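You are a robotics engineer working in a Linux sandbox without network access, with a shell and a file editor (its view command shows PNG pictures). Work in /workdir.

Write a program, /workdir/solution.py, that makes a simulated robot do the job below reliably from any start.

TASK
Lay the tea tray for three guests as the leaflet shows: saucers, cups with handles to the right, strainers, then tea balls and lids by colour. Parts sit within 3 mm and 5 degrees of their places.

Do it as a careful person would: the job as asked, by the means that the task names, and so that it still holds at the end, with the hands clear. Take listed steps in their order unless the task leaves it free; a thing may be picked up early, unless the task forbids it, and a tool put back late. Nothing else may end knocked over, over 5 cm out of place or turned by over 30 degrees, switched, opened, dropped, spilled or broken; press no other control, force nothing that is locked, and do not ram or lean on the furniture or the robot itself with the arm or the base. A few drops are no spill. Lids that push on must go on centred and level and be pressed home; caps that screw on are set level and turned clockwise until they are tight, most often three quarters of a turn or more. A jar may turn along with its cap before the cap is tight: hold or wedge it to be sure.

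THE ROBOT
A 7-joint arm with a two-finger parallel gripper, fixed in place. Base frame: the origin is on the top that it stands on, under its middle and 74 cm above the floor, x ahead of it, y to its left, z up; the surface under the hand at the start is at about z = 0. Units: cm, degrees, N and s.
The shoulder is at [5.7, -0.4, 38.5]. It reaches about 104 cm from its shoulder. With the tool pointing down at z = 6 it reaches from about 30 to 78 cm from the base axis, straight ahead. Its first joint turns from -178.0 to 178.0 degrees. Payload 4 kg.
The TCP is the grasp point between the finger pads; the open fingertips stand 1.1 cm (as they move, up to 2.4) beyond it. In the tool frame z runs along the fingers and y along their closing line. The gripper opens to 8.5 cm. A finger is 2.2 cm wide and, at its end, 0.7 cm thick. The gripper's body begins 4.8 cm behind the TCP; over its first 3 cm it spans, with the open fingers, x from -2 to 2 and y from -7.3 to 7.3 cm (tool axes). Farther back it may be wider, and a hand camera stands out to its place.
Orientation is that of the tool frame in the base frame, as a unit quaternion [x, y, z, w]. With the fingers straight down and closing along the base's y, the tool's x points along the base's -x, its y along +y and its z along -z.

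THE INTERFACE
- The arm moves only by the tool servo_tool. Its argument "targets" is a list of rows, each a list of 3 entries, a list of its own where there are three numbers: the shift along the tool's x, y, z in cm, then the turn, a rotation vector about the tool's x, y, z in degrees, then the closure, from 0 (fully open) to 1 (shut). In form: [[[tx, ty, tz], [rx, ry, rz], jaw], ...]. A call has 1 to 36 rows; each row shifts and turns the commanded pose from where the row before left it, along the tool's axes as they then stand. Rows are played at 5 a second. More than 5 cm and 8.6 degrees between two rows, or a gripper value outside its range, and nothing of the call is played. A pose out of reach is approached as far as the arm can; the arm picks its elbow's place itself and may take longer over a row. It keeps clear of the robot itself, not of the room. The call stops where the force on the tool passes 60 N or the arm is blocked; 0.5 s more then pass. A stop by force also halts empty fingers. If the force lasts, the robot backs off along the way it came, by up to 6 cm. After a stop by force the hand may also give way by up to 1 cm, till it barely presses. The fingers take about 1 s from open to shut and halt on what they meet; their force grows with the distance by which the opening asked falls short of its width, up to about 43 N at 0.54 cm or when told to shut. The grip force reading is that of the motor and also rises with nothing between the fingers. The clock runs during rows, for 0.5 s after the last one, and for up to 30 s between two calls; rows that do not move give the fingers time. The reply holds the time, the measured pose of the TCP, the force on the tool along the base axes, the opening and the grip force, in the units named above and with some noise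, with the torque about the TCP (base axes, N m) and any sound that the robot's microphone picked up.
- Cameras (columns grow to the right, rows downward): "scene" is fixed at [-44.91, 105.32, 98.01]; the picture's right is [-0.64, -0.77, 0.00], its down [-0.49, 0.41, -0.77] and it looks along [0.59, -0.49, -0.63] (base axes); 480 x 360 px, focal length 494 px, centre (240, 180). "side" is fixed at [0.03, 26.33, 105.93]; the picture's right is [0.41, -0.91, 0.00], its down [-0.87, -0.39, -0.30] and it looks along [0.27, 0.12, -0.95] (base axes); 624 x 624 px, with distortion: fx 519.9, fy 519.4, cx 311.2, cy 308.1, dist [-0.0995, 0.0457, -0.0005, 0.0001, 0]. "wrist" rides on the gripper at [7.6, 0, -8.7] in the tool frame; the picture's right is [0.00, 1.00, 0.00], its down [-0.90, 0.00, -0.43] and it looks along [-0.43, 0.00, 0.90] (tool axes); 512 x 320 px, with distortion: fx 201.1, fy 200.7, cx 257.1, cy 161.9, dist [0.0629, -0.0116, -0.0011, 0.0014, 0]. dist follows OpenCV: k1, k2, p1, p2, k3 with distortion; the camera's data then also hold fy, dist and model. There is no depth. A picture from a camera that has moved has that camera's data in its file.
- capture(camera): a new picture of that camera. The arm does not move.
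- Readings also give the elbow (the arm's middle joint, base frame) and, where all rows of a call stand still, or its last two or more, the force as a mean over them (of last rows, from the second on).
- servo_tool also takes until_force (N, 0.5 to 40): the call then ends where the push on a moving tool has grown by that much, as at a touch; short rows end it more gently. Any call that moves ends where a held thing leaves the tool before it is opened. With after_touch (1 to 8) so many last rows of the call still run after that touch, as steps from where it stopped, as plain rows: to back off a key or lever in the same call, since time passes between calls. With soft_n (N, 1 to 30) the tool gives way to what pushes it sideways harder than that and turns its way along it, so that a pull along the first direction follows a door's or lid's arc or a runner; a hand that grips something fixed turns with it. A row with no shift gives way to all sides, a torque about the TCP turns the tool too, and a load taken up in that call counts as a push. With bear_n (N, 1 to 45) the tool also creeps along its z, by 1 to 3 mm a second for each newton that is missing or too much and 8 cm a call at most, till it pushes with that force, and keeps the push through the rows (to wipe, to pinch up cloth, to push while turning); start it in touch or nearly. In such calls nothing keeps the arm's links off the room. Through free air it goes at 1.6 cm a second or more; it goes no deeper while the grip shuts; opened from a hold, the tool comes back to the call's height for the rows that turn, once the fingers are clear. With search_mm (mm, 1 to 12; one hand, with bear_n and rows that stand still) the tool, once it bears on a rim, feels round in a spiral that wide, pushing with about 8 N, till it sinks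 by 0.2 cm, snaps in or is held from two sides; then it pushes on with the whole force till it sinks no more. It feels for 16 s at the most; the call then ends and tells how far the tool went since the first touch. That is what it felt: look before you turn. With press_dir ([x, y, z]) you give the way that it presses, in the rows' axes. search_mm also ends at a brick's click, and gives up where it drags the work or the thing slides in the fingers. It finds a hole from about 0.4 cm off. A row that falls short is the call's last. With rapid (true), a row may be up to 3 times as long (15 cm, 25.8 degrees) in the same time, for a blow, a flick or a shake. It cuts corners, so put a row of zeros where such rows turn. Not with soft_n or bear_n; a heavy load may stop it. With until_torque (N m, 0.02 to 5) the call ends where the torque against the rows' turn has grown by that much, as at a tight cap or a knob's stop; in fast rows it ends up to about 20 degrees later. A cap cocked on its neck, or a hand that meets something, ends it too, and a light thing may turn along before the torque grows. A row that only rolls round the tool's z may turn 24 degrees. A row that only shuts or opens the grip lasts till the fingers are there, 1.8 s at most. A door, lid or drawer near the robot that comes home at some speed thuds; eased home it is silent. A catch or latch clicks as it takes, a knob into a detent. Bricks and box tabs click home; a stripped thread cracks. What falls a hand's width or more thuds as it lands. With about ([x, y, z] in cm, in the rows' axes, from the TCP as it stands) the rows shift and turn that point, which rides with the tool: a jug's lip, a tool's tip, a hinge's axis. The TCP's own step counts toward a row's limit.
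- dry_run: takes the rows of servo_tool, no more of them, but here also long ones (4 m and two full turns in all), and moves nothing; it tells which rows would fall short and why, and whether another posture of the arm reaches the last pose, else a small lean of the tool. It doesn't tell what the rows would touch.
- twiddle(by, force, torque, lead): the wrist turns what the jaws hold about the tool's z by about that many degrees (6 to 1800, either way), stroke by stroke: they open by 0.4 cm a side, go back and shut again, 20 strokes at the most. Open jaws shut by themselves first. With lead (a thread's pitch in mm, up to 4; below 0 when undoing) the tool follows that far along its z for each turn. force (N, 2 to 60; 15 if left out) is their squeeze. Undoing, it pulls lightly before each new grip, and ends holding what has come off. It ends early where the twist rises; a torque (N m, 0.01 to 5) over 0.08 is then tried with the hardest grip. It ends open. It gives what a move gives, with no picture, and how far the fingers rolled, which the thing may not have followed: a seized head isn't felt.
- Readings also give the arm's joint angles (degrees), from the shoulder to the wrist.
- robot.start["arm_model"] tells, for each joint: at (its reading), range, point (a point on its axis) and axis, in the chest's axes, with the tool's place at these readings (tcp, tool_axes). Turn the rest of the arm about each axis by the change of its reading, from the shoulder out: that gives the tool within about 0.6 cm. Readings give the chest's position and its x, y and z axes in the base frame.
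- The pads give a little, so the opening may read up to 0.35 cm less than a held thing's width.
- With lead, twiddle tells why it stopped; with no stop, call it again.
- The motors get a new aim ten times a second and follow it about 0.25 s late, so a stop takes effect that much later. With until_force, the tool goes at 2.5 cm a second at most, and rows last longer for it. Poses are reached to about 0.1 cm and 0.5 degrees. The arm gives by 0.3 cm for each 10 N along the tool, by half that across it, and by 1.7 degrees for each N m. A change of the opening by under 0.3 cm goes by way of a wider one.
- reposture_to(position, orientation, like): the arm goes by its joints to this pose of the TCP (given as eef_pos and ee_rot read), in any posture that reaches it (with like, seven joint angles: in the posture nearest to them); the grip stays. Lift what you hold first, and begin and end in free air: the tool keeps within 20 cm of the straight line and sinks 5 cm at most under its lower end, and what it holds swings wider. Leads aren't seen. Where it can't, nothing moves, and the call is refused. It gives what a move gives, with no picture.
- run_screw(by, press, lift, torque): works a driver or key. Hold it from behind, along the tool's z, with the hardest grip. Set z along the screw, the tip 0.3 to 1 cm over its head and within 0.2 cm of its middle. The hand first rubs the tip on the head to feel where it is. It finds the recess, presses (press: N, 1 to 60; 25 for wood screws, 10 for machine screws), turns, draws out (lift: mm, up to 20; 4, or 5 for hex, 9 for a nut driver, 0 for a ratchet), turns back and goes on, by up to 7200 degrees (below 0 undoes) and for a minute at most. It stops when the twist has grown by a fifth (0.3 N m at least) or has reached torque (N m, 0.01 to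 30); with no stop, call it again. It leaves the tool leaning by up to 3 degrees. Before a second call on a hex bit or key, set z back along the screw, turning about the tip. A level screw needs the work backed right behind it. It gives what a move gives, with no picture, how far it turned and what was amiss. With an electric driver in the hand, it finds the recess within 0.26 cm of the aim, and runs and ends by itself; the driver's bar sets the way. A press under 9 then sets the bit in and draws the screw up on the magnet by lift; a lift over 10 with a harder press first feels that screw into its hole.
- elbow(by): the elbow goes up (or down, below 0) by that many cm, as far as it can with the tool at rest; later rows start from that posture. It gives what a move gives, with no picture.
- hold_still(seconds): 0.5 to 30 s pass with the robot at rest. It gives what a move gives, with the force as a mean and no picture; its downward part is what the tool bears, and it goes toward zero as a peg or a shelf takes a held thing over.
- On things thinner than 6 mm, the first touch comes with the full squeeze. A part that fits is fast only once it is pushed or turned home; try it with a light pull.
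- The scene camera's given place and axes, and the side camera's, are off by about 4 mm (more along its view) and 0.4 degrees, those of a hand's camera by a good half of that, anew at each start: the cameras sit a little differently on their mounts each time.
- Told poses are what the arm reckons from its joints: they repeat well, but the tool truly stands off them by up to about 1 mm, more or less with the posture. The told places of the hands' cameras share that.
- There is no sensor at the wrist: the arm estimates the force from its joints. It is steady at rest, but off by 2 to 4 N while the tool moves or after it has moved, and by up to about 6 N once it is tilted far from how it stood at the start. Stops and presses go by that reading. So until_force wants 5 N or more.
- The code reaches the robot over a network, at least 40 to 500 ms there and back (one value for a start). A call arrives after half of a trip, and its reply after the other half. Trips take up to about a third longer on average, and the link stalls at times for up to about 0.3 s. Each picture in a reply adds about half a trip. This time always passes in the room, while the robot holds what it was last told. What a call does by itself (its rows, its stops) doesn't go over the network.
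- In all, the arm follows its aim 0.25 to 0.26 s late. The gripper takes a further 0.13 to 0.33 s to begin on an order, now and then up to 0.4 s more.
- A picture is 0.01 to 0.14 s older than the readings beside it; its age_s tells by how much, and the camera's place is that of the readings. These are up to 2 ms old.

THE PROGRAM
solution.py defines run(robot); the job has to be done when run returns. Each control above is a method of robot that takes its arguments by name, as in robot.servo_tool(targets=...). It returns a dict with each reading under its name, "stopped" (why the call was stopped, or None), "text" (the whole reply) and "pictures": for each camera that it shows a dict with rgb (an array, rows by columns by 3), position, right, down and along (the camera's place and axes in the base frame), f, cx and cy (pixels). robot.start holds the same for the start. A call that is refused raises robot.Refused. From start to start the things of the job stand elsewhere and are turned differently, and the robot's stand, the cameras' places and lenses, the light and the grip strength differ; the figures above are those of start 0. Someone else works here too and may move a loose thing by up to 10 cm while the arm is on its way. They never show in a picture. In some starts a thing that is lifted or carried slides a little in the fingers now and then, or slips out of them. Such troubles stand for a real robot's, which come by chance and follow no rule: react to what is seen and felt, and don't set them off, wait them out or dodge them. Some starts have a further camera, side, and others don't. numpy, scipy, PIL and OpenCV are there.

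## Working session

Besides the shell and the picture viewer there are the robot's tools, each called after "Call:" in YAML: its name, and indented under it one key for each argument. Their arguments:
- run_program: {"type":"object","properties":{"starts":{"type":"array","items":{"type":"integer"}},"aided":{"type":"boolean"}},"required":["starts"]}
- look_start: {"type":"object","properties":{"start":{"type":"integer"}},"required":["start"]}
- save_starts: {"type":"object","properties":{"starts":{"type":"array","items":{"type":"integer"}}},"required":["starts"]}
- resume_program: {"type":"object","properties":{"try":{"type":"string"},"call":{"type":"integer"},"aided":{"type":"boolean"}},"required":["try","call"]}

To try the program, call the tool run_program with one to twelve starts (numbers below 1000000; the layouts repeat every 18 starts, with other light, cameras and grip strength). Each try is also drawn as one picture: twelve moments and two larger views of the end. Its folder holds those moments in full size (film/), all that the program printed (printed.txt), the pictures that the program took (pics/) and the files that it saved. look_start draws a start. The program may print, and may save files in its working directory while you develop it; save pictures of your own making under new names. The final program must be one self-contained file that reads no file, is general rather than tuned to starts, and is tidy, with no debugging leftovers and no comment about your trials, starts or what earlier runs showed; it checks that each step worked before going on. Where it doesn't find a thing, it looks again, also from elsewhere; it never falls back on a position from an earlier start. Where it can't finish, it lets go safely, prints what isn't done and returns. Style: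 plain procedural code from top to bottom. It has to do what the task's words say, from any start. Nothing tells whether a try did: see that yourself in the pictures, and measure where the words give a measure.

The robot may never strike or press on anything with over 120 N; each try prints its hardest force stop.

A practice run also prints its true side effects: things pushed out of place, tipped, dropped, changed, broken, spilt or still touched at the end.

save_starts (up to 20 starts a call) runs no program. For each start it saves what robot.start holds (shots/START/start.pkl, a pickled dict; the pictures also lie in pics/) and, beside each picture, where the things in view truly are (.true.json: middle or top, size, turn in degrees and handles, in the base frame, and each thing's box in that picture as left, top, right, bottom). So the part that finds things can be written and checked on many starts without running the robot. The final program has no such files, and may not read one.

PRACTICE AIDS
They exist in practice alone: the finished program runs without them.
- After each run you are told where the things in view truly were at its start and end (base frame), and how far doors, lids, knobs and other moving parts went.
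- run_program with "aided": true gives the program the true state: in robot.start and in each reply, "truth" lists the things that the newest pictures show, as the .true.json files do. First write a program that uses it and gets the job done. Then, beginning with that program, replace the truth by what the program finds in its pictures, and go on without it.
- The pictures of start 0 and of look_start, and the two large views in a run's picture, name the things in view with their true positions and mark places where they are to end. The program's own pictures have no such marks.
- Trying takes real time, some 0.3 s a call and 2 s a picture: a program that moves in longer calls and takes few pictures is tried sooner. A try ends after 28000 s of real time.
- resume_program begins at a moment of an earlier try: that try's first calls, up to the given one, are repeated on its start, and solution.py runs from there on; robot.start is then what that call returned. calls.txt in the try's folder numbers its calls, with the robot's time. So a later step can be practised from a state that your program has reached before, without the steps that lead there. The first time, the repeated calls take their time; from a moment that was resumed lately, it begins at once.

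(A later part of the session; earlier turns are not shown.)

```bash
cd /workdir; cat > tr.py <<'E'
import json,glob,pickle
def truth(s):
    best={}
    out=[]
    for c in ['side','scene','wrist']:
        try: d=json.load(open(f'shots/{s}/pics/000_{c}.true.json'))
        except: continue
        for t in d['things']:
            k=(t['name'],tuple(t.get('centre',[])))
            if k not in best: best[k]=t; out.append(t)
    return out
if __name__=='__main__':
  for s in range(18):
    d=pickle.load(open(f'shots/{s}/start.pkl','rb'))
    print('==',s,d['eef_pos'],d['ee_rot'],d['joint angles'],list(d['pictures']))
    for t in sorted(truth(s),key=lambda t:t['name'].split()[-1]): print('   ',t['name'],t['centre'],t['size'],t['yaw'],t['tilt'],t['foot_top_z'],{k:v for k,v in t.items() if k not in('name','centre','size','yaw','tilt','foot_top_z','box')} or '')
E
python3 tr.py
```

```text
== 0 [36.78, 7.96, 34.1] [0.0, 1.0, 0.0, 0.001] [-40.5, 15.1, -66.1, 111.8, 15.6, 62.8, 147.9] ['scene', 'wrist', 'side']
    yellow tea ball [17.1, 61.4, 2.2] [2.6, 2.6, 2.6] -47.0 0 [0.9, 3.5] 
    red tea ball [22.4, 63.3, 2.2] [2.6, 2.6, 2.6] 118.0 0 [0.9, 3.5] 
    green tea ball [29.5, 67.6, 2.2] [2.6, 2.6, 2.6] -74.0 0 [0.9, 3.5] 
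    yellow tea cup [31.2, 2.2, 4.5] [8.5, 6.0, 7.2] -109.0 0 [0.9, 8.1] 
    red tea cup [42.3, 16.2, 4.5] [8.5, 6.0, 7.2] -90.0 0 [0.9, 8.1] 
    green tea cup [55.8, 11.8, 3.6] [8.5, 6.0, 7.2] 30.0 0 [0.0, 7.2] 
    yellow cup lid [13.5, 39.0, 1.8] [6.0, 6.0, 3.4] -24.0 3 [-0.1, 3.7] 
    red cup lid [26.3, 27.2, 2.6] [6.0, 6.0, 3.4] -88.0 0 [0.9, 4.3] 
    green cup lid [22.8, 50.0, 2.6] [6.0, 6.0, 3.4] -90.0 0 [0.9, 4.3] 
    saucer [41.8, 75.0, 1.9] [8.8, 8.8, 2.0] -90.0 0 [0.9, 2.9] 
    saucer [29.3, 75.0, 1.9] [8.8, 8.8, 2.0] -90.0 0 [0.9, 2.9] 
    saucer [40.3, 63.5, 1.9] [8.8, 8.8, 2.0] -90.0 0 [0.9, 2.9] 
    tea strainer [29.7, 17.8, 3.2] [5.8, 5.8, 4.5] -173.0 0 [0.9, 5.4] 
    tea strainer [22.3, 19.0, 3.2] [5.8, 5.8, 4.5] -90.0 0 [0.9, 5.4] 
    tea strainer [21.3, 9.5, 3.2] [5.8, 5.8, 4.5] -90.0 0 [0.9, 5.4] 
    bamboo tea tray [37.8, 40.0, 2.4] [32.5, 11.5, 3.0] -90.0 0 [0.9, 3.9] 
== 1 [29.45, 34.44, 29.17] [0.0, 1.0, 0.0, 0.0] [50.3, 22.0, -7.1, 101.9, 3.2, 56.3, 121.4] ['scene', 'wrist', 'side']
    yellow tea ball [11.6, 52.7, 1.3] [2.6, 2.6, 2.6] 172.0 0 [0.0, 2.6] 
    red tea ball [11.4, 68.5, 1.3] [2.6, 2.6, 2.6] -87.0 0 [0.0, 2.6] 
    green tea ball [25.7, 61.6, 2.2] [2.6, 2.6, 2.6] 101.0 0 [0.9, 3.5] 
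    yellow tea cup [31.1, 4.4, 4.5] [8.5, 6.0, 7.2] -6.0 0 [0.9, 8.1] 
    red tea cup [42.3, 16.2, 4.5] [8.5, 6.0, 7.2] -90.0 0 [0.9, 8.1] 
    green tea cup [44.0, -0.4, 4.5] [8.5, 6.0, 7.2] -23.0 0 [0.9, 8.1] 
    yellow cup lid [12.6, 41.1, 1.7] [6.0, 6.0, 3.4] 69.0 0 [0.0, 3.4] 
    red cup lid [14.1, 28.8, 2.2] [6.0, 6.0, 3.4] 7.0 16 [-0.3, 4.7] 
    green cup lid [22.8, 50.0, 2.6] [6.0, 6.0, 3.4] -90.0 0 [0.9, 4.3] 
    saucer [41.8, 75.0, 1.9] [8.8, 8.8, 2.0] -90.0 0 [0.9, 2.9] 
    saucer [29.3, 75.0, 1.9] [8.8, 8.8, 2.0] -90.0 0 [0.9, 2.9] 
    saucer [40.3, 63.5, 1.9] [8.8, 8.8, 2.0] -90.0 0 [0.9, 2.9] 
    tea strainer [31.1, 18.8, 3.2] [5.8, 5.8, 4.5] 171.0 0 [0.9, 5.4] 
    tea strainer [22.3, 19.0, 3.2] [5.8, 5.8, 4.5] -90.0 0 [0.9, 5.4] 
    tea strainer [21.3, 9.5, 3.2] [5.8, 5.8, 4.5] -90.0 0 [0.9, 5.4] 
    bamboo tea tray [37.8, 40.0, 2.4] [32.5, 11.5, 3.0] -90.0 0 [0.9, 3.9] 
== 2 [47.54, -17.44, 26.9] [0.0, 1.0, 0.0, 0.0] [0.7, 29.8, 35.0, 98.7, -19.8, 57.8, -138.5] ['scene', 'wrist', 'side']
    yellow tea ball [52.3, 32.7, 1.3] [2.6, 2.6, 2.6] 67.0 0 [0.0, 2.6] 
    red tea ball [62.3, 37.8, 2.2] [2.6, 2.6, 2.6] 136.0 125 [0.0, 4.4] 
    green tea ball [64.9, 24.9, 2.4] [2.6, 2.6, 2.6] -135.0 0 [1.1, 3.7] 
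    yellow tea cup [24.4, -19.5, 4.5] [8.5, 6.0, 7.2] -3.0 0 [0.9, 8.1] 
    red tea cup [41.4, -21.6, 4.5] [8.5, 6.0, 7.2] 137.0 0 [0.9, 8.1] 
    green tea cup [41.0, -36.7, 3.7] [8.5, 6.0, 7.2] -133.0 90 [-1.2, 8.5] 
    yellow cup lid [47.9, 11.5, 2.6] [6.0, 6.0, 3.4] -179.0 0 [0.9, 4.3] 
    red cup lid [34.2, 7.9, 2.6] [6.0, 6.0, 3.4] 82.0 0 [0.9, 4.3] 
    green cup lid [53.7, 19.1, 2.6] [6.0, 6.0, 3.4] 112.0 0 [0.9, 4.3] 
    saucer [82.6, 23.5, 1.9] [8.8, 8.8, 2.0] -135.0 0 [0.9, 2.9] 
    saucer [73.8, 32.3, 1.9] [8.8, 8.8, 2.0] -135.0 0 [0.9, 2.9] 
    saucer [73.4, 16.4, 1.9] [8.8, 8.8, 2.0] -135.0 0 [0.9, 2.9] 
    tea strainer [36.7, -11.5, 3.2] [5.8, 5.8, 4.5] -73.0 0 [0.9, 5.4] 
    tea strainer [29.2, -2.3, 3.2] [5.8, 5.8, 4.5] -135.0 0 [0.9, 5.4] 
    tea strainer [21.8, -8.3, 3.2] [5.8, 5.8, 4.5] -135.0 0 [0.9, 5.4] 
    bamboo tea tray [55.0, 1.6, 2.4] [32.5, 11.5, 3.0] -135.0 0 [0.9, 3.9] 
== 3 [53.68, 8.39, 24.85] [0.0, 1.0, 0.0, 0.0] [-21.4, 44.9, -54.8, 91.2, 39.5, 65.1, 137.1] ['scene', 'wrist', 'side']
    yellow tea ball [16.2, 58.4, 2.2] [2.6, 2.6, 2.6] -178.0 0 [0.9, 3.5] 
    red tea ball [18.9, 63.3, 2.2] [2.6, 2.6, 2.6] 81.0 0 [0.9, 3.5] 
    green tea ball [25.6, 64.8, 2.2] [2.6, 2.6, 2.6] 95.0 0 [0.9, 3.5] 
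    yellow tea cup [30.9, 1.1, 4.5] [8.5, 6.0, 7.2] -74.0 0 [0.9, 8.1] 
    red tea cup [42.3, 16.2, 4.5] [8.5, 6.0, 7.2] -90.0 0 [0.9, 8.1] 
    green tea cup [46.8, 5.5, 4.5] [8.5, 6.0, 7.2] 138.0 0 [0.9, 8.1] 
    yellow cup lid [8.2, 50.3, 1.7] [6.0, 6.0, 3.4] -105.0 0 [0.0, 3.4] 
    red cup lid [22.5, 32.4, 2.6] [6.0, 6.0, 3.4] 175.0 0 [0.9, 4.3] 
    green cup lid [22.8, 48.4, 2.6] [6.0, 6.0, 3.4] -120.0 0 [0.9, 4.3] 
    saucer [41.8, 75.0, 1.9] [8.8, 8.8, 2.0] -90.0 0 [0.9, 2.9] 
    saucer [31.0, 75.4, 1.9] [8.8, 8.8, 2.0] 83.0 0 [0.9, 2.9] 
    saucer [40.3, 63.5, 1.9] [8.8, 8.8, 2.0] -90.0 0 [0.9, 2.9] 
    tea strainer [32.3, 12.0, 3.2] [5.8, 5.8, 4.5] 133.0 0 [0.9, 5.4] 
    tea strainer [22.3, 19.0, 3.2] [5.8, 5.8, 4.5] -90.0 0 [0.9, 5.4] 
    tea strainer [21.3, 9.5, 3.2] [5.8, 5.8, 4.5] -90.0 0 [0.9, 5.4] 
    bamboo tea tray [37.8, 40.0, 2.4] [32.5, 11.5, 3.0] -90.0 0 [0.9, 3.9] 
== 4 [34.84, 14.06, 34.18] [0.0, 1.0, 0.0, 0.0] [-19.0, 11.3, -52.0, 111.4, 10.1, 61.9, 142.8] ['scene', 'wrist', 'side']
    yellow tea ball [15.5, 60.8, 2.2] [2.6, 2.6, 2.6] 160.0 0 [0.9, 3.5] 
    red tea ball [16.5, 65.7, 2.2] [2.6, 2.6, 2.6] 22.0 0 [0.9, 3.5] 
    green tea ball [26.2, 69.4, 2.2] [2.6, 2.6, 2.6] 0.0 0 [0.9, 3.5] 
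    yellow tea cup [29.4, 2.4, 4.5] [8.5, 6.0, 7.2] -78.0 0 [0.9, 8.1] 
    red tea cup [40.7, 18.7, 4.5] [8.5, 6.0, 7.2] -89.0 0 [0.9, 8.1] 
    green tea cup [46.4, 6.3, 4.5] [8.5, 6.0, 7.2] 19.0 0 [0.9, 8.1] 
    yellow cup lid [17.5, 43.6, 2.6] [6.0, 6.0, 3.4] 176.0 0 [0.9, 4.3] 
    red cup lid [15.3, 35.3, 2.6] [6.0, 6.0, 3.4] -86.0 0 [0.9, 4.3] 
    green cup lid [21.6, 53.6, 2.6] [6.0, 6.0, 3.4] 114.0 0 [0.9, 4.3] 
    saucer [38.8, 77.5, 1.9] [8.8, 8.8, 2.0] -89.0 0 [0.9, 2.9] 
    saucer [26.3, 77.1, 1.9] [8.8, 8.8, 2.0] -89.0 0 [0.9, 2.9] 
    saucer [37.6, 65.9, 1.9] [8.8, 8.8, 2.0] -89.0 0 [0.9, 2.9] 
    tea strainer [30.7, 19.7, 3.2] [5.8, 5.8, 4.5] -89.0 0 [0.9, 5.4] 
    tea strainer [20.7, 21.0, 3.2] [5.8, 5.8, 4.5] -89.0 0 [0.9, 5.4] 
    tea strainer [19.9, 11.5, 3.2] [5.8, 5.8, 4.5] -89.0 0 [0.9, 5.4] 
    bamboo tea tray [35.6, 42.4, 2.4] [32.5, 11.5, 3.0] -89.0 0 [0.9, 3.9] 
== 5 [10.17, 49.24, 30.97] [0.0, 1.0, 0.0, -0.001] [78.5, 30.3, -10.4, 84.7, 5.6, 65.6, 90.3] ['scene', 'wrist', 'side']
    yellow tea ball [11.1, 59.7, 1.3] [2.6, 2.6, 2.6] -111.0 173 [-0.2, 2.8] 
    red tea ball [19.0, 64.4, 2.2] [2.6, 2.6, 2.6] 124.0 0 [0.9, 3.5] 
    green tea ball [31.3, 61.6, 2.2] [2.6, 2.6, 2.6] -139.0 0 [0.9, 3.5] 
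    yellow tea cup [33.6, 7.7, 4.5] [8.5, 6.0, 7.2] -100.0 0 [0.9, 8.1] 
    red tea cup [42.3, 16.2, 4.5] [8.5, 6.0, 7.2] -90.0 0 [0.9, 8.1] 
    green tea cup [42.3, 5.2, 4.5] [8.5, 6.0, 7.2] -90.0 0 [0.9, 8.1] 
    yellow cup lid [26.4, 41.8, 2.6] [6.0, 6.0, 3.4] -88.0 0 [0.9, 4.3] 
    red cup lid [14.1, 36.4, 2.2] [6.0, 6.0, 3.4] 79.0 16 [-0.4, 4.8] 
    green cup lid [24.1, 55.3, 2.6] [6.0, 6.0, 3.4] -104.0 0 [0.9, 4.3] 
    saucer [41.8, 75.0, 1.9] [8.8, 8.8, 2.0] -90.0 0 [0.9, 2.9] 
    saucer [29.3, 75.0, 1.9] [8.8, 8.8, 2.0] -90.0 0 [0.9, 2.9] 
    saucer [40.3, 63.5, 1.9] [8.8, 8.8, 2.0] -90.0 0 [0.9, 2.9] 
    tea strainer [32.3, 17.5, 3.2] [5.8, 5.8, 4.5] -90.0 0 [0.9, 5.4] 
    tea strainer [21.3, 24.2, 3.2] [5.8, 5.8, 4.5] -132.0 0 [0.9, 5.4] 
    tea strainer [23.1, 8.8, 3.2] [5.8, 5.8, 4.5] 122.0 0 [0.9, 5.4] 
    bamboo tea tray [37.8, 40.0, 2.4] [32.5, 11.5, 3.0] -90.0 0 [0.9, 3.9] 
== 6 [9.31, 53.49, 27.91] [0.0, 1.0, 0.0, 0.0] [87.9, 36.7, 2.6, 78.5, -1.7, 64.9, 94.9] ['scene', 'wrist', 'side']
    yellow tea ball [12.0, 43.7, 1.3] [2.6, 2.6, 2.6] -91.0 0 [0.0, 2.6] 
    red tea ball [15.9, 57.9, 2.2] [2.6, 2.6, 2.6] -163.0 0 [0.9, 3.5] 
    green tea ball [28.3, 53.5, 2.4] [2.6, 2.6, 2.6] -90.0 0 [1.1, 3.7] 
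    yellow tea cup [33.9, -5.9, 4.5] [8.5, 6.0, 7.2] -106.0 0 [0.9, 8.1] 
    red tea cup [42.3, 6.2, 4.5] [8.5, 6.0, 7.2] -90.0 0 [0.9, 8.1] 
    green tea cup [53.6, -1.1, 3.6] [8.5, 6.0, 7.2] -115.0 0 [0.0, 7.2] 
    yellow cup lid [12.8, 28.1, 1.7] [6.0, 6.0, 3.4] -148.0 0 [0.0, 3.4] 
    red cup lid [26.6, 20.3, 2.6] [6.0, 6.0, 3.4] -145.0 0 [0.9, 4.3] 
    green cup lid [26.5, 35.5, 2.6] [6.0, 6.0, 3.4] -105.0 0 [0.9, 4.3] 
    saucer [41.8, 65.0, 1.9] [8.8, 8.8, 2.0] -90.0 0 [0.9, 2.9] 
    saucer [29.3, 65.0, 1.9] [8.8, 8.8, 2.0] -90.0 0 [0.9, 2.9] 
    saucer [40.3, 53.5, 1.9] [8.8, 8.8, 2.0] -90.0 0 [0.9, 2.9] 
    tea strainer [32.3, 7.5, 3.2] [5.8, 5.8, 4.5] -90.0 0 [0.9, 5.4] 
    tea strainer [22.3, 9.0, 3.2] [5.8, 5.8, 4.5] -90.0 0 [0.9, 5.4] 
    tea strainer [20.7, 0.6, 3.2] [5.8, 5.8, 4.5] -179.0 0 [0.9, 5.4] 
    bamboo tea tray [37.8, 30.0, 2.4] [32.5, 11.5, 3.0] -90.0 0 [0.9, 3.9] 
== 7 [40.38, 16.03, 34.37] [0.001, 1.0, 0.0, 0.0] [-9.4, 19.0, -44.8, 101.9, 14.6, 65.1, 139.8] ['scene', 'wrist', 'side']
    yellow tea ball [11.6, 57.1, 1.3] [2.6, 2.6, 2.6] -137.0 0 [0.0, 2.6] 
    red tea ball [18.6, 63.7, 2.2] [2.6, 2.6, 2.6] -134.0 0 [0.9, 3.5] 
    green tea ball [28.3, 63.5, 2.4] [2.6, 2.6, 2.6] -90.0 0 [1.1, 3.7] 
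    yellow tea cup [31.3, 5.2, 4.5] [8.5, 6.0, 7.2] -90.0 0 [0.9, 8.1] 
    red tea cup [42.3, 16.2, 4.5] [8.5, 6.0, 7.2] -90.0 0 [0.9, 8.1] 
    green tea cup [45.5, -4.0, 3.8] [8.5, 6.0, 7.2] -32.0 15 [-0.9, 8.5] 
    yellow cup lid [12.1, 33.4, 1.7] [6.0, 6.0, 3.4] 33.0 0 [0.0, 3.4] 
    red cup lid [26.4, 27.3, 2.6] [6.0, 6.0, 3.4] 14.0 0 [0.9, 4.3] 
    green cup lid [14.5, 44.7, 2.3] [6.0, 6.0, 3.4] -83.0 18 [-0.4, 4.9] 
    saucer [41.8, 75.0, 1.9] [8.8, 8.8, 2.0] -90.0 0 [0.9, 2.9] 
    saucer [29.3, 75.0, 1.9] [8.8, 8.8, 2.0] -90.0 0 [0.9, 2.9] 
    saucer [40.3, 63.5, 1.9] [8.8, 8.8, 2.0] -90.0 0 [0.9, 2.9] 
    tea strainer [32.3, 17.5, 3.2] [5.8, 5.8, 4.5] -90.0 0 [0.9, 5.4] 
    tea strainer [22.3, 19.0, 3.2] [5.8, 5.8, 4.5] -90.0 0 [0.9, 5.4] 
    tea strainer [22.9, 10.7, 3.2] [5.8, 5.8, 4.5] -21.0 0 [0.9, 5.4] 
    bamboo tea tray [37.8, 40.0, 2.4] [32.5, 11.5, 3.0] -90.0 0 [0.9, 3.9] 
== 8 [44.55, -12.76, 32.8] [0.0, 1.0, 0.0, 0.0] [18.2, 22.4, 50.7, 101.5, -19.0, 65.1, -141.5] ['scene', 'wrist', 'side']
    yellow tea ball [51.8, 32.3, 1.3] [2.6, 2.6, 2.6] -144.0 0 [0.0, 2.6] 
    red tea ball [57.6, 34.5, 2.2] [2.6, 2.6, 2.6] 97.0 0 [0.9, 3.5] 
    green tea ball [68.7, 24.7, 2.2] [2.6, 2.6, 2.6] 29.0 0 [0.9, 3.5] 
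    yellow tea cup [23.3, -24.4, 4.5] [8.5, 6.0, 7.2] -141.0 0 [0.9, 8.1] 
    red tea cup [42.4, -18.3, 4.5] [8.5, 6.0, 7.2] -168.0 0 [0.9, 8.1] 
    green tea cup [36.0, -29.4, 4.5] [8.5, 6.0, 7.2] -80.0 0 [0.9, 8.1] 
    yellow cup lid [46.5, 10.6, 2.6] [6.0, 6.0, 3.4] -69.0 0 [0.9, 4.3] 
    red cup lid [31.8, 12.1, 2.2] [6.0, 6.0, 3.4] -166.0 15 [-0.5, 4.9] 
    green cup lid [54.0, 21.1, 2.6] [6.0, 6.0, 3.4] -1.0 0 [0.9, 4.3] 
    saucer [82.6, 23.5, 1.9] [8.8, 8.8, 2.0] -135.0 0 [0.9, 2.9] 
    saucer [73.8, 32.3, 1.9] [8.8, 8.8, 2.0] -135.0 0 [0.9, 2.9] 
    saucer [73.4, 16.4, 1.9] [8.8, 8.8, 2.0] -135.0 0 [0.9, 2.9] 
    tea strainer [35.2, -10.5, 3.2] [5.8, 5.8, 4.5] -135.0 0 [0.9, 5.4] 
    tea strainer [31.9, -1.6, 3.2] [5.8, 5.8, 4.5] -43.0 0 [0.9, 5.4] 
    tea strainer [25.7, -9.7, 3.2] [5.8, 5.8, 4.5] 133.0 0 [0.9, 5.4] 
    bamboo tea tray [55.0, 1.6, 2.4] [32.5, 11.5, 3.0] -135.0 0 [0.9, 3.9] 
== 9 [39.25, 38.34, 28.23] [0.001, 1.0, 0.0, 0.0] [44.0, 33.4, -8.1, 84.5, 5.0, 62.5, 126.8] ['scene', 'wrist', 'side']
    yellow tea ball [21.3, 59.0, 2.4] [2.6, 2.6, 2.6] -90.0 0 [1.1, 3.7] 
    red tea ball [20.0, 63.3, 2.2] [2.6, 2.6, 2.6] -61.0 0 [0.9, 3.5] 
    green tea ball [32.8, 60.5, 2.2] [2.6, 2.6, 2.6] 81.0 165 [0.5, 3.9] 
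    yellow tea cup [32.6, 3.5, 4.5] [8.5, 6.0, 7.2] -92.0 0 [0.9, 8.1] 
    red tea cup [42.3, 16.2, 4.5] [8.5, 6.0, 7.2] -90.0 0 [0.9, 8.1] 
    green tea cup [46.0, 2.4, 4.5] [8.5, 6.0, 7.2] -147.0 0 [0.9, 8.1] 
    yellow cup lid [11.3, 52.2, 1.7] [6.0, 6.0, 3.4] 71.0 0 [0.0, 3.4] 
    red cup lid [20.9, 32.4, 2.6] [6.0, 6.0, 3.4] -105.0 0 [0.9, 4.3] 
    green cup lid [25.4, 50.1, 2.6] [6.0, 6.0, 3.4] -70.0 0 [0.9, 4.3] 
    saucer [58.4, 71.9, 1.0] [8.8, 8.8, 2.0] 21.0 0 [0.0, 2.0] 
    saucer [29.3, 75.0, 1.9] [8.8, 8.8, 2.0] -90.0 0 [0.9, 2.9] 
    saucer [40.3, 63.5, 1.9] [8.8, 8.8, 2.0] -90.0 0 [0.9, 2.9] 
    tea strainer [32.3, 17.5, 3.2] [5.8, 5.8, 4.5] -90.0 0 [0.9, 5.4] 
    tea strainer [22.3, 23.6, 3.2] [5.8, 5.8, 4.5] 93.0 0 [0.9, 5.4] 
    tea strainer [21.4, 6.7, 3.2] [5.8, 5.8, 4.5] 39.0 0 [0.9, 5.4] 
    bamboo tea tray [37.8, 40.0, 2.4] [32.5, 11.5, 3.0] -90.0 0 [0.9, 3.9] 
== 10 [43.7, 34.4, 25.16] [0.0, 1.0, 0.0, 0.0] [37.1, 35.9, -8.4, 86.3, 5.8, 58.2, 133.1] ['scene', 'wrist', 'side']
    yellow tea ball [12.9, 50.9, 1.3] [2.6, 2.6, 2.6] -98.0 0 [0.0, 2.6] 
    red tea ball [12.9, 63.2, 1.3] [2.6, 2.6, 2.6] -119.0 0 [0.0, 2.6] 
    green tea ball [28.1, 53.1, 2.2] [2.6, 2.6, 2.6] 37.0 0 [0.9, 3.5] 
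    yellow tea cup [30.8, -5.3, 4.5] [8.5, 6.0, 7.2] -72.0 0 [0.9, 8.1] 
    red tea cup [42.3, 11.2, 4.5] [8.5, 6.0, 7.2] -90.0 0 [0.9, 8.1] 
    green tea cup [57.1, 7.6, 3.6] [8.5, 6.0, 7.2] 78.0 0 [0.0, 7.2] 
    yellow cup lid [14.6, 29.6, 2.3] [6.0, 6.0, 3.4] -32.0 19 [-0.7, 5.2] 
    red cup lid [24.9, 24.6, 2.6] [6.0, 6.0, 3.4] 28.0 0 [0.9, 4.3] 
    green cup lid [18.5, 43.7, 2.6] [6.0, 6.0, 3.4] -176.0 0 [0.9, 4.3] 
    saucer [41.8, 70.0, 1.9] [8.8, 8.8, 2.0] -90.0 0 [0.9, 2.9] 
    saucer [29.3, 70.0, 1.9] [8.8, 8.8, 2.0] -90.0 0 [0.9, 2.9] 
    saucer [40.3, 58.5, 1.9] [8.8, 8.8, 2.0] -90.0 0 [0.9, 2.9] 
    tea strainer [34.4, 6.6, 3.2] [5.8, 5.8, 4.5] 8.0 0 [0.9, 5.4] 
    tea strainer [22.3, 14.0, 3.2] [5.8, 5.8, 4.5] -90.0 0 [0.9, 5.4] 
    tea strainer [21.3, 4.5, 3.2] [5.8, 5.8, 4.5] -90.0 0 [0.9, 5.4] 
    bamboo tea tray [37.8, 35.0, 2.4] [32.5, 11.5, 3.0] -90.0 0 [0.9, 3.9] 
== 11 [39.7, 23.23, 33.17] [0.001, 1.0, 0.0, 0.0] [16.0, 20.0, -24.7, 98.6, 9.2, 63.4, 136.4] ['scene', 'wrist', 'side']
    yellow tea ball [21.8, 61.4, 2.2] [2.6, 2.6, 2.6] 71.0 0 [0.9, 3.5] 
    red tea ball [11.6, 68.3, 1.3] [2.6, 2.6, 2.6] 98.0 154 [-0.5, 3.1] 
    green tea ball [30.0, 67.4, 2.2] [2.6, 2.6, 2.6] -8.0 0 [0.9, 3.5] 
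    yellow tea cup [31.3, 5.2, 4.5] [8.5, 6.0, 7.2] -90.0 0 [0.9, 8.1] 
    red tea cup [42.3, 16.2, 4.5] [8.5, 6.0, 7.2] -90.0 0 [0.9, 8.1] 
    green tea cup [42.4, -0.4, 4.5] [8.5, 6.0, 7.2] -52.0 0 [0.9, 8.1] 
    yellow cup lid [22.8, 40.0, 2.6] [6.0, 6.0, 3.4] -90.0 0 [0.9, 4.3] 
    red cup lid [19.0, 31.6, 2.6] [6.0, 6.0, 3.4] 57.0 0 [0.9, 4.3] 
    green cup lid [26.3, 49.2, 2.6] [6.0, 6.0, 3.4] -20.0 0 [0.9, 4.3] 
    saucer [41.8, 75.0, 1.9] [8.8, 8.8, 2.0] -90.0 0 [0.9, 2.9] 
    saucer [29.3, 75.0, 1.9] [8.8, 8.8, 2.0] -90.0 0 [0.9, 2.9] 
    saucer [40.3, 63.5, 1.9] [8.8, 8.8, 2.0] -90.0 0 [0.9, 2.9] 
    tea strainer [32.3, 17.5, 3.2] [5.8, 5.8, 4.5] -90.0 0 [0.9, 5.4] 
    tea strainer [23.2, 20.7, 3.2] [5.8, 5.8, 4.5] -60.0 0 [0.9, 5.4] 
    tea strainer [22.5, 6.3, 3.2] [5.8, 5.8, 4.5] -168.0 0 [0.9, 5.4] 
    bamboo tea tray [37.8, 40.0, 2.4] [32.5, 11.5, 3.0] -90.0 0 [0.9, 3.9] 
== 12 [14.72, 43.62, 34.77] [0.0, 1.0, 0.001, 0.001] [75.6, 21.6, -4.2, 90.8, 1.7, 67.6, 99.8] ['scene', 'wrist', 'side']
    yellow tea ball [21.3, 54.0, 2.4] [2.6, 2.6, 2.6] -90.0 0 [1.1, 3.7] 
    red tea ball [16.1, 57.1, 2.2] [2.6, 2.6, 2.6] -113.0 0 [0.9, 3.5] 
    green tea ball [26.3, 56.6, 2.2] [2.6, 2.6, 2.6] -28.0 0 [0.9, 3.5] 
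    yellow tea cup [32.1, -7.4, 4.3] [8.5, 6.0, 7.2] 60.0 14 [-0.5, 9.0] 
    red tea cup [42.3, 11.2, 4.5] [8.5, 6.0, 7.2] -90.0 0 [0.9, 8.1] 
    green tea cup [46.6, -3.2, 4.5] [8.5, 6.0, 7.2] 37.0 0 [0.9, 8.1] 
    yellow cup lid [20.3, 34.1, 2.6] [6.0, 6.0, 3.4] -40.0 0 [0.9, 4.3] 
    red cup lid [19.6, 24.4, 2.6] [6.0, 6.0, 3.4] 76.0 0 [0.9, 4.3] 
    green cup lid [21.5, 46.2, 2.6] [6.0, 6.0, 3.4] 140.0 0 [0.9, 4.3] 
    saucer [41.8, 70.0, 1.9] [8.8, 8.8, 2.0] -90.0 0 [0.9, 2.9] 
    saucer [29.3, 70.0, 1.9] [8.8, 8.8, 2.0] -90.0 0 [0.9, 2.9] 
    saucer [40.3, 58.5, 1.9] [8.8, 8.8, 2.0] -90.0 0 [0.9, 2.9] 
    tea strainer [32.3, 12.5, 3.2] [5.8, 5.8, 4.5] -90.0 0 [0.9, 5.4] 
    tea strainer [23.7, 15.3, 3.2] [5.8, 5.8, 4.5] 17.0 0 [0.9, 5.4] 
    tea strainer [24.6, 6.9, 3.2] [5.8, 5.8, 4.5] 0.0 0 [0.9, 5.4] 
    bamboo tea tray [37.8, 35.0, 2.4] [32.5, 11.5, 3.0] -90.0 0 [0.9, 3.9] 
== 13 [-4.82, 42.44, 31.89] [0.0, 1.0, 0.001, 0.0] [93.5, 23.2, -15.0, 95.0, 6.6, 62.6, 69.7] ['scene', 'wrist', 'side']
    yellow tea ball [22.7, 61.7, 2.2] [2.6, 2.6, 2.6] -56.0 0 [0.9, 3.5] 
    red tea ball [16.1, 65.4, 2.2] [2.6, 2.6, 2.6] 148.0 0 [0.9, 3.5] 
    green tea ball [31.1, 64.9, 2.2] [2.6, 2.6, 2.6] -79.0 0 [0.9, 3.5] 
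    yellow tea cup [31.3, 5.2, 4.5] [8.5, 6.0, 7.2] -90.0 0 [0.9, 8.1] 
    red tea cup [42.1, 18.0, 4.5] [8.5, 6.0, 7.2] -173.0 0 [0.9, 8.1] 
    green tea cup [42.3, 5.2, 4.5] [8.5, 6.0, 7.2] -90.0 0 [0.9, 8.1] 
    yellow cup lid [25.8, 38.4, 2.6] [6.0, 6.0, 3.4] 55.0 0 [0.9, 4.3] 
    red cup lid [8.0, 38.2, 1.7] [6.0, 6.0, 3.4] -68.0 0 [0.0, 3.4] 
    green cup lid [23.2, 51.4, 2.6] [6.0, 6.0, 3.4] 147.0 0 [0.9, 4.3] 
    saucer [41.8, 75.0, 1.9] [8.8, 8.8, 2.0] -90.0 0 [0.9, 2.9] 
    saucer [29.3, 75.0, 1.9] [8.8, 8.8, 2.0] -90.0 0 [0.9, 2.9] 
    saucer [40.3, 63.5, 1.9] [8.8, 8.8, 2.0] -90.0 0 [0.9, 2.9] 
    tea strainer [29.8, 16.8, 3.2] [5.8, 5.8, 4.5] 84.0 0 [0.9, 5.4] 
    tea strainer [22.3, 19.0, 3.2] [5.8, 5.8, 4.5] -90.0 0 [0.9, 5.4] 
    tea strainer [22.8, 4.5, 3.2] [5.8, 5.8, 4.5] 86.0 0 [0.9, 5.4] 
    bamboo tea tray [37.8, 40.0, 2.4] [32.5, 11.5, 3.0] -90.0 0 [0.9, 3.9] 
== 14 [27.07, 40.88, 26.1] [0.001, 1.0, -0.001, 0.0] [57.7, 29.4, -7.2, 96.1, 4.3, 54.8, 113.4] ['scene', 'wrist', 'side']
    yellow tea ball [15.9, 50.1, 2.2] [2.6, 2.6, 2.6] 99.0 0 [0.9, 3.5] 
    red tea ball [16.7, 56.4, 2.2] [2.6, 2.6, 2.6] 173.0 0 [0.9, 3.5] 
    green tea ball [27.0, 56.0, 2.2] [2.6, 2.6, 2.6] -97.0 0 [0.9, 3.5] 
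    yellow tea cup [25.0, -15.3, 2.3] [8.5, 6.0, 7.2] 147.0 90 [-2.4, 7.1] 
    red tea cup [42.3, 6.2, 4.5] [8.5, 6.0, 7.2] -90.0 0 [0.9, 8.1] 
    green tea cup [48.5, -10.5, 4.5] [8.5, 6.0, 7.2] 17.0 0 [0.9, 8.1] 
    yellow cup lid [23.8, 25.7, 2.6] [6.0, 6.0, 3.4] 95.0 0 [0.9, 4.3] 
    red cup lid [20.4, 16.8, 2.6] [6.0, 6.0, 3.4] -80.0 0 [0.9, 4.3] 
    green cup lid [18.3, 37.6, 2.6] [6.0, 6.0, 3.4] -180.0 0 [0.9, 4.3] 
    saucer [41.8, 65.0, 1.9] [8.8, 8.8, 2.0] -90.0 0 [0.9, 2.9] 
    saucer [29.3, 65.0, 1.9] [8.8, 8.8, 2.0] -90.0 0 [0.9, 2.9] 
    saucer [40.3, 53.5, 1.9] [8.8, 8.8, 2.0] -90.0 0 [0.9, 2.9] 
    tea strainer [33.1, 2.2, 3.2] [5.8, 5.8, 4.5] -175.0 0 [0.9, 5.4] 
    tea strainer [22.3, 9.0, 3.2] [5.8, 5.8, 4.5] -90.0 0 [0.9, 5.4] 
    tea strainer [23.3, 0.1, 3.2] [5.8, 5.8, 4.5] 110.0 0 [0.9, 5.4] 
    bamboo tea tray [37.8, 30.0, 2.4] [32.5, 11.5, 3.0] -90.0 0 [0.9, 3.9] 
== 15 [33.61, 41.45, 26.0] [0.0, 1.0, 0.0, 0.0] [50.4, 33.9, -9.3, 88.4, 6.1, 58.2, 118.7] ['scene', 'wrist', 'side']
    yellow tea ball [21.3, 49.0, 2.4] [2.6, 2.6, 2.6] -90.0 0 [1.1, 3.7] 
    red tea ball [13.4, 58.3, 1.3] [2.6, 2.6, 2.6] -39.0 0 [0.0, 2.6] 
    green tea ball [24.8, 55.9, 2.2] [2.6, 2.6, 2.6] -157.0 0 [0.9, 3.5] 
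    yellow tea cup [24.6, -13.2, 4.0] [8.5, 6.0, 7.2] -173.0 16 [-0.5, 8.5] 
    red tea cup [42.3, 6.2, 4.5] [8.5, 6.0, 7.2] -90.0 0 [0.9, 8.1] 
    green tea cup [46.9, -8.0, 4.5] [8.5, 6.0, 7.2] 15.0 0 [0.9, 8.1] 
    yellow cup lid [16.6, 30.5, 2.6] [6.0, 6.0, 3.4] -142.0 0 [0.9, 4.3] 
    red cup lid [22.8, 20.0, 2.6] [6.0, 6.0, 3.4] -90.0 0 [0.9, 4.3] 
    green cup lid [22.8, 40.0, 2.6] [6.0, 6.0, 3.4] -90.0 0 [0.9, 4.3] 
    saucer [41.8, 65.0, 1.9] [8.8, 8.8, 2.0] -90.0 0 [0.9, 2.9] 
    saucer [29.3, 65.0, 1.9] [8.8, 8.8, 2.0] -90.0 0 [0.9, 2.9] 
    saucer [40.3, 53.5, 1.9] [8.8, 8.8, 2.0] -90.0 0 [0.9, 2.9] 
    tea strainer [34.3, 1.6, 3.2] [5.8, 5.8, 4.5] -98.0 0 [0.9, 5.4] 
    tea strainer [21.0, 10.0, 3.2] [5.8, 5.8, 4.5] 67.0 0 [0.9, 5.4] 
    tea strainer [21.3, -0.5, 3.2] [5.8, 5.8, 4.5] -90.0 0 [0.9, 5.4] 
    bamboo tea tray [37.8, 30.0, 2.4] [32.5, 11.5, 3.0] -90.0 0 [0.9, 3.9] 
== 16 [39.63, 29.88, 30.11] [0.0, 1.0, 0.0, 0.0] [34.5, 25.4, -10.1, 94.6, 4.9, 60.4, 133.9] ['scene', 'wrist', 'side']
    yellow tea ball [13.7, 51.4, 1.3] [2.6, 2.6, 2.6] -97.0 0 [0.0, 2.6] 
    red tea ball [20.3, 54.0, 2.2] [2.6, 2.6, 2.6] -158.0 0 [0.9, 3.5] 
    green tea ball [27.5, 57.4, 2.2] [2.6, 2.6, 2.6] -154.0 78 [0.2, 4.2] 
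    yellow tea cup [31.3, -4.8, 4.5] [8.5, 6.0, 7.2] -90.0 0 [0.9, 8.1] 
    red tea cup [42.3, 6.2, 4.5] [8.5, 6.0, 7.2] -90.0 0 [0.9, 8.1] 
    green tea cup [41.1, -4.9, 4.5] [8.5, 6.0, 7.2] 142.0 0 [0.9, 8.1] 
    yellow cup lid [26.1, 23.8, 2.6] [6.0, 6.0, 3.4] -2.0 0 [0.9, 4.3] 
    red cup lid [17.6, 19.4, 2.6] [6.0, 6.0, 3.4] -43.0 0 [0.9, 4.3] 
    green cup lid [25.0, 42.8, 2.6] [6.0, 6.0, 3.4] 86.0 0 [0.9, 4.3] 
    saucer [41.8, 65.0, 1.9] [8.8, 8.8, 2.0] -90.0 0 [0.9, 2.9] 
    saucer [29.3, 65.0, 1.9] [8.8, 8.8, 2.0] -90.0 0 [0.9, 2.9] 
    saucer [40.3, 53.5, 1.9] [8.8, 8.8, 2.0] -90.0 0 [0.9, 2.9] 
    tea strainer [32.3, 5.2, 3.2] [5.8, 5.8, 4.5] -173.0 0 [0.9, 5.4] 
    tea strainer [22.3, 9.0, 3.2] [5.8, 5.8, 4.5] -90.0 0 [0.9, 5.4] 
    tea strainer [21.3, -8.5, 3.2] [5.8, 5.8, 4.5] -59.0 0 [0.9, 5.4] 
    bamboo tea tray [37.8, 30.0, 2.4] [32.5, 11.5, 3.0] -90.0 0 [0.9, 3.9] 
== 17 [2.62, 48.71, 30.54] [0.0, 1.0, 0.0, 0.0] [88.9, 29.6, -7.7, 86.5, 4.2, 64.2, 82.6] ['scene', 'wrist', 'side']
    yellow tea ball [24.3, 62.0, 2.2] [2.6, 2.6, 2.6] -169.0 0 [0.9, 3.5] 
    red tea ball [20.3, 67.0, 2.4] [2.6, 2.6, 2.6] -90.0 0 [1.1, 3.7] 
    green tea ball [31.3, 67.3, 2.2] [2.6, 2.6, 2.6] 168.0 0 [0.9, 3.5] 
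    yellow tea cup [31.3, 5.2, 4.5] [8.5, 6.0, 7.2] -90.0 0 [0.9, 8.1] 
    red tea cup [42.3, 16.2, 4.5] [8.5, 6.0, 7.2] -90.0 0 [0.9, 8.1] 
    green tea cup [43.7, 3.8, 4.5] [8.5, 6.0, 7.2] -100.0 0 [0.9, 8.1] 
    yellow cup lid [13.8, 44.0, 2.2] [6.0, 6.0, 3.4] -53.0 14 [-0.5, 4.8] 
    red cup lid [25.1, 30.7, 2.6] [6.0, 6.0, 3.4] -139.0 0 [0.9, 4.3] 
    green cup lid [25.9, 50.6, 2.6] [6.0, 6.0, 3.4] -85.0 0 [0.9, 4.3] 
    saucer [41.8, 75.0, 1.9] [8.8, 8.8, 2.0] -90.0 0 [0.9, 2.9] 
    saucer [29.3, 75.0, 1.9] [8.8, 8.8, 2.0] -90.0 0 [0.9, 2.9] 
    saucer [40.3, 63.5, 1.9] [8.8, 8.8, 2.0] -90.0 0 [0.9, 2.9] 
    tea strainer [34.0, 16.8, 3.2] [5.8, 5.8, 4.5] -139.0 0 [0.9, 5.4] 
    tea strainer [24.5, 19.6, 3.2] [5.8, 5.8, 4.5] -5.0 0 [0.9, 5.4] 
    tea strainer [21.3, 9.5, 3.2] [5.8, 5.8, 4.5] -90.0 0 [0.9, 5.4] 
    bamboo tea tray [37.8, 40.0, 2.4] [32.5, 11.5, 3.0] -90.0 0 [0.9, 3.9] 
```

```bash
cd /workdir; python3 -c "
from PIL import Image
im=Image.open('shots/0/pics/000_side.png').crop((230,50,510,350)).resize((1400,1500),Image.LANCZOS); im.save('pics/a.png')
"
```

```text
(no output)
```

View /workdir/pics/a.png

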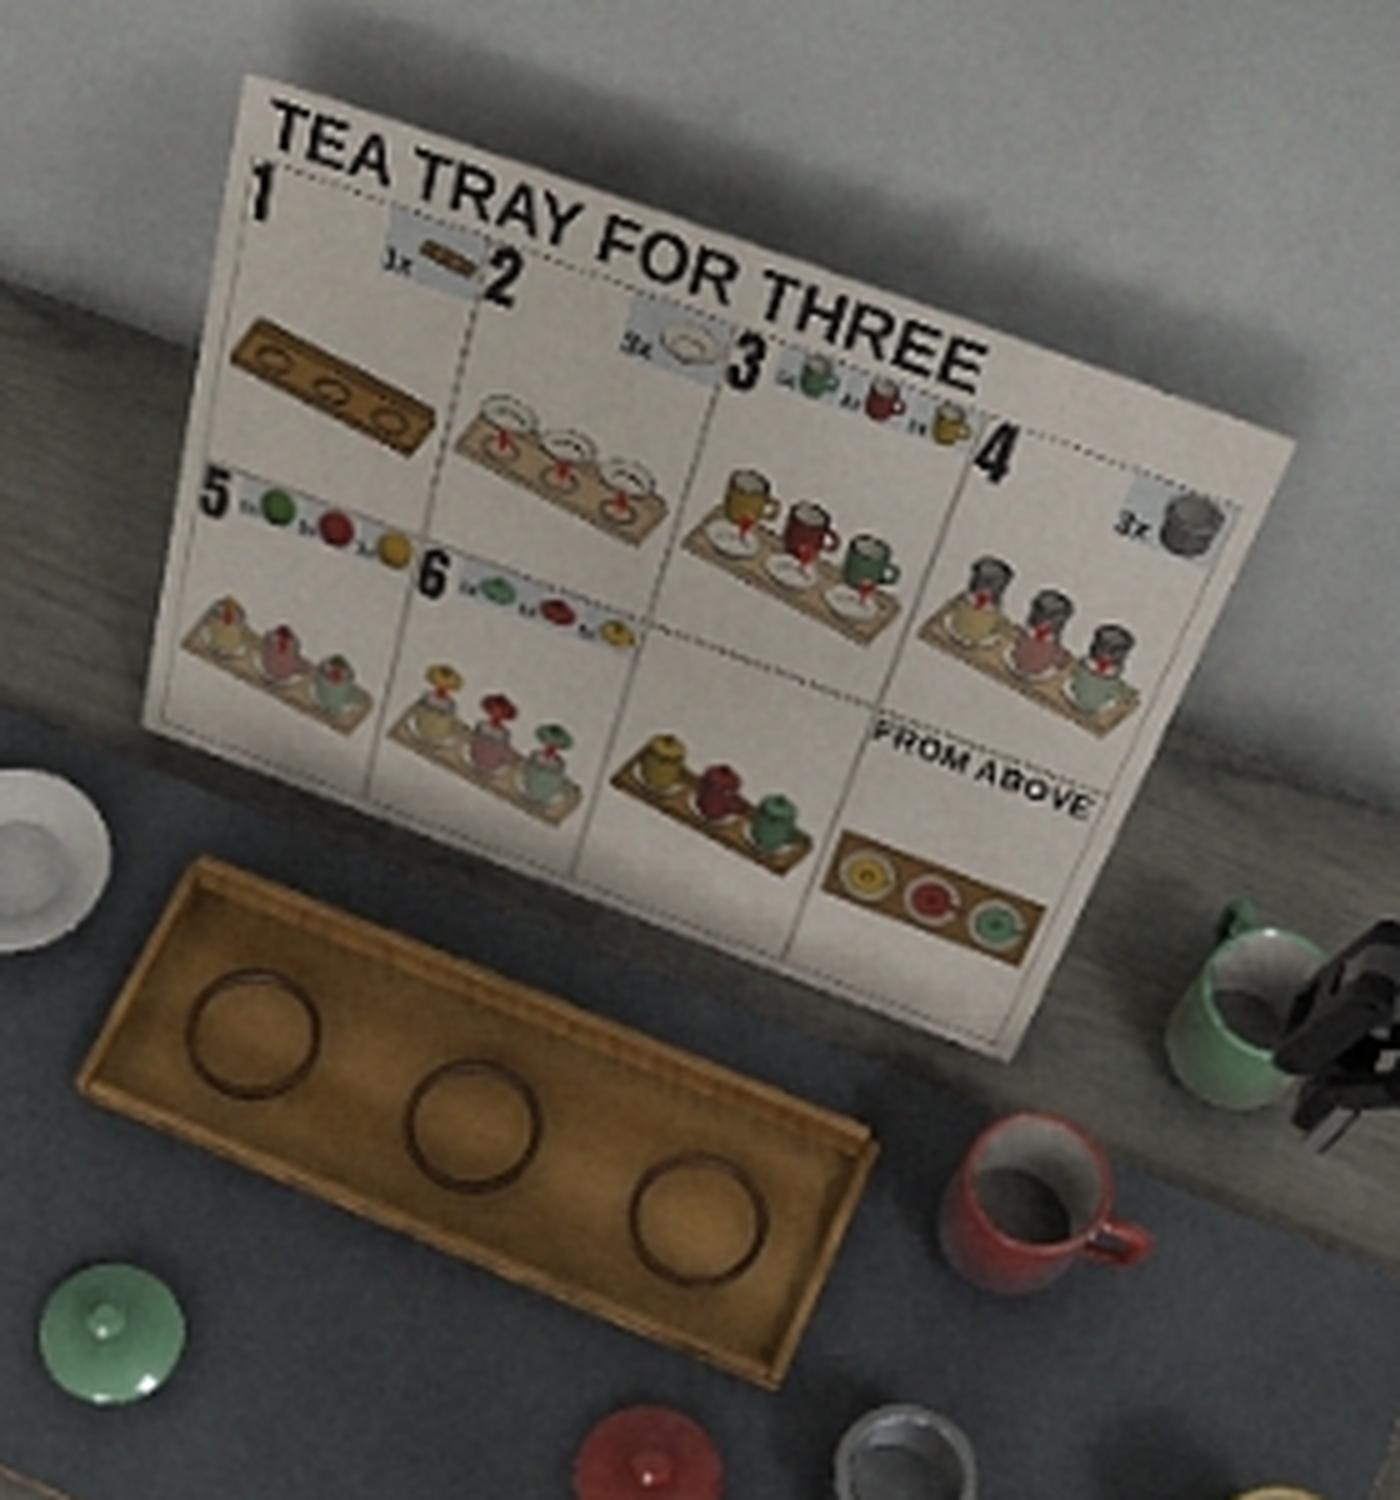

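```bash
cd /workdir; cat > cam.py <<'E'
import numpy as np, cv2, pickle
def project(cam,P):
    P=np.asarray(P,float)-cam['position']
    x=P@cam['right'];y=P@cam['down'];z=P@cam['along']
    x=x/z;y=y/z
    if 'dist' in cam:
        k1,k2,p1,p2,k3=cam['dist'];r2=x*x+y*y
        g=1+k1*r2+k2*r2*r2+k3*r2**3
        x,y=x*g+2*p1*x*y+p2*(r2+2*x*x),y*g+p1*(r2+2*y*y)+2*p2*x*y
    return np.stack([cam['cx']+cam['f']*x,cam['cy']+cam.get('fy',cam['f'])*y],-1)
E
python3 - <<'E'
import pickle,numpy as np,cv2
from cam import *
from tr import truth
for g in range(3):
  tiles=[]
  for s in range(g*6,g*6+6):
    d=pickle.load(open(f'shots/{s}/start.pkl','rb'))
    c=d['pictures']['side']
    t=[t for t in truth(s) if 'tray' in t['name']][0]
    u,v=project(c,t['centre'])
    im=cv2.getRectSubPix(c['rgb'],(440,380),(float(u),float(v)-20))
    im=cv2.resize(im,None,fx=1.5,fy=1.5,interpolation=cv2.INTER_CUBIC)
    im=np.clip(im*1.3,0,255).astype(np.uint8)
    cv2.putText(im,str(s),(10,30),0,1,(255,255,0),2)
    tiles.append(im)
  cv2.imwrite(f'pics/g{g}.png',np.vstack([np.hstack(tiles[:3]),np.hstack(tiles[3:])])[...,::-1])
E
```

```text
(no output)
```

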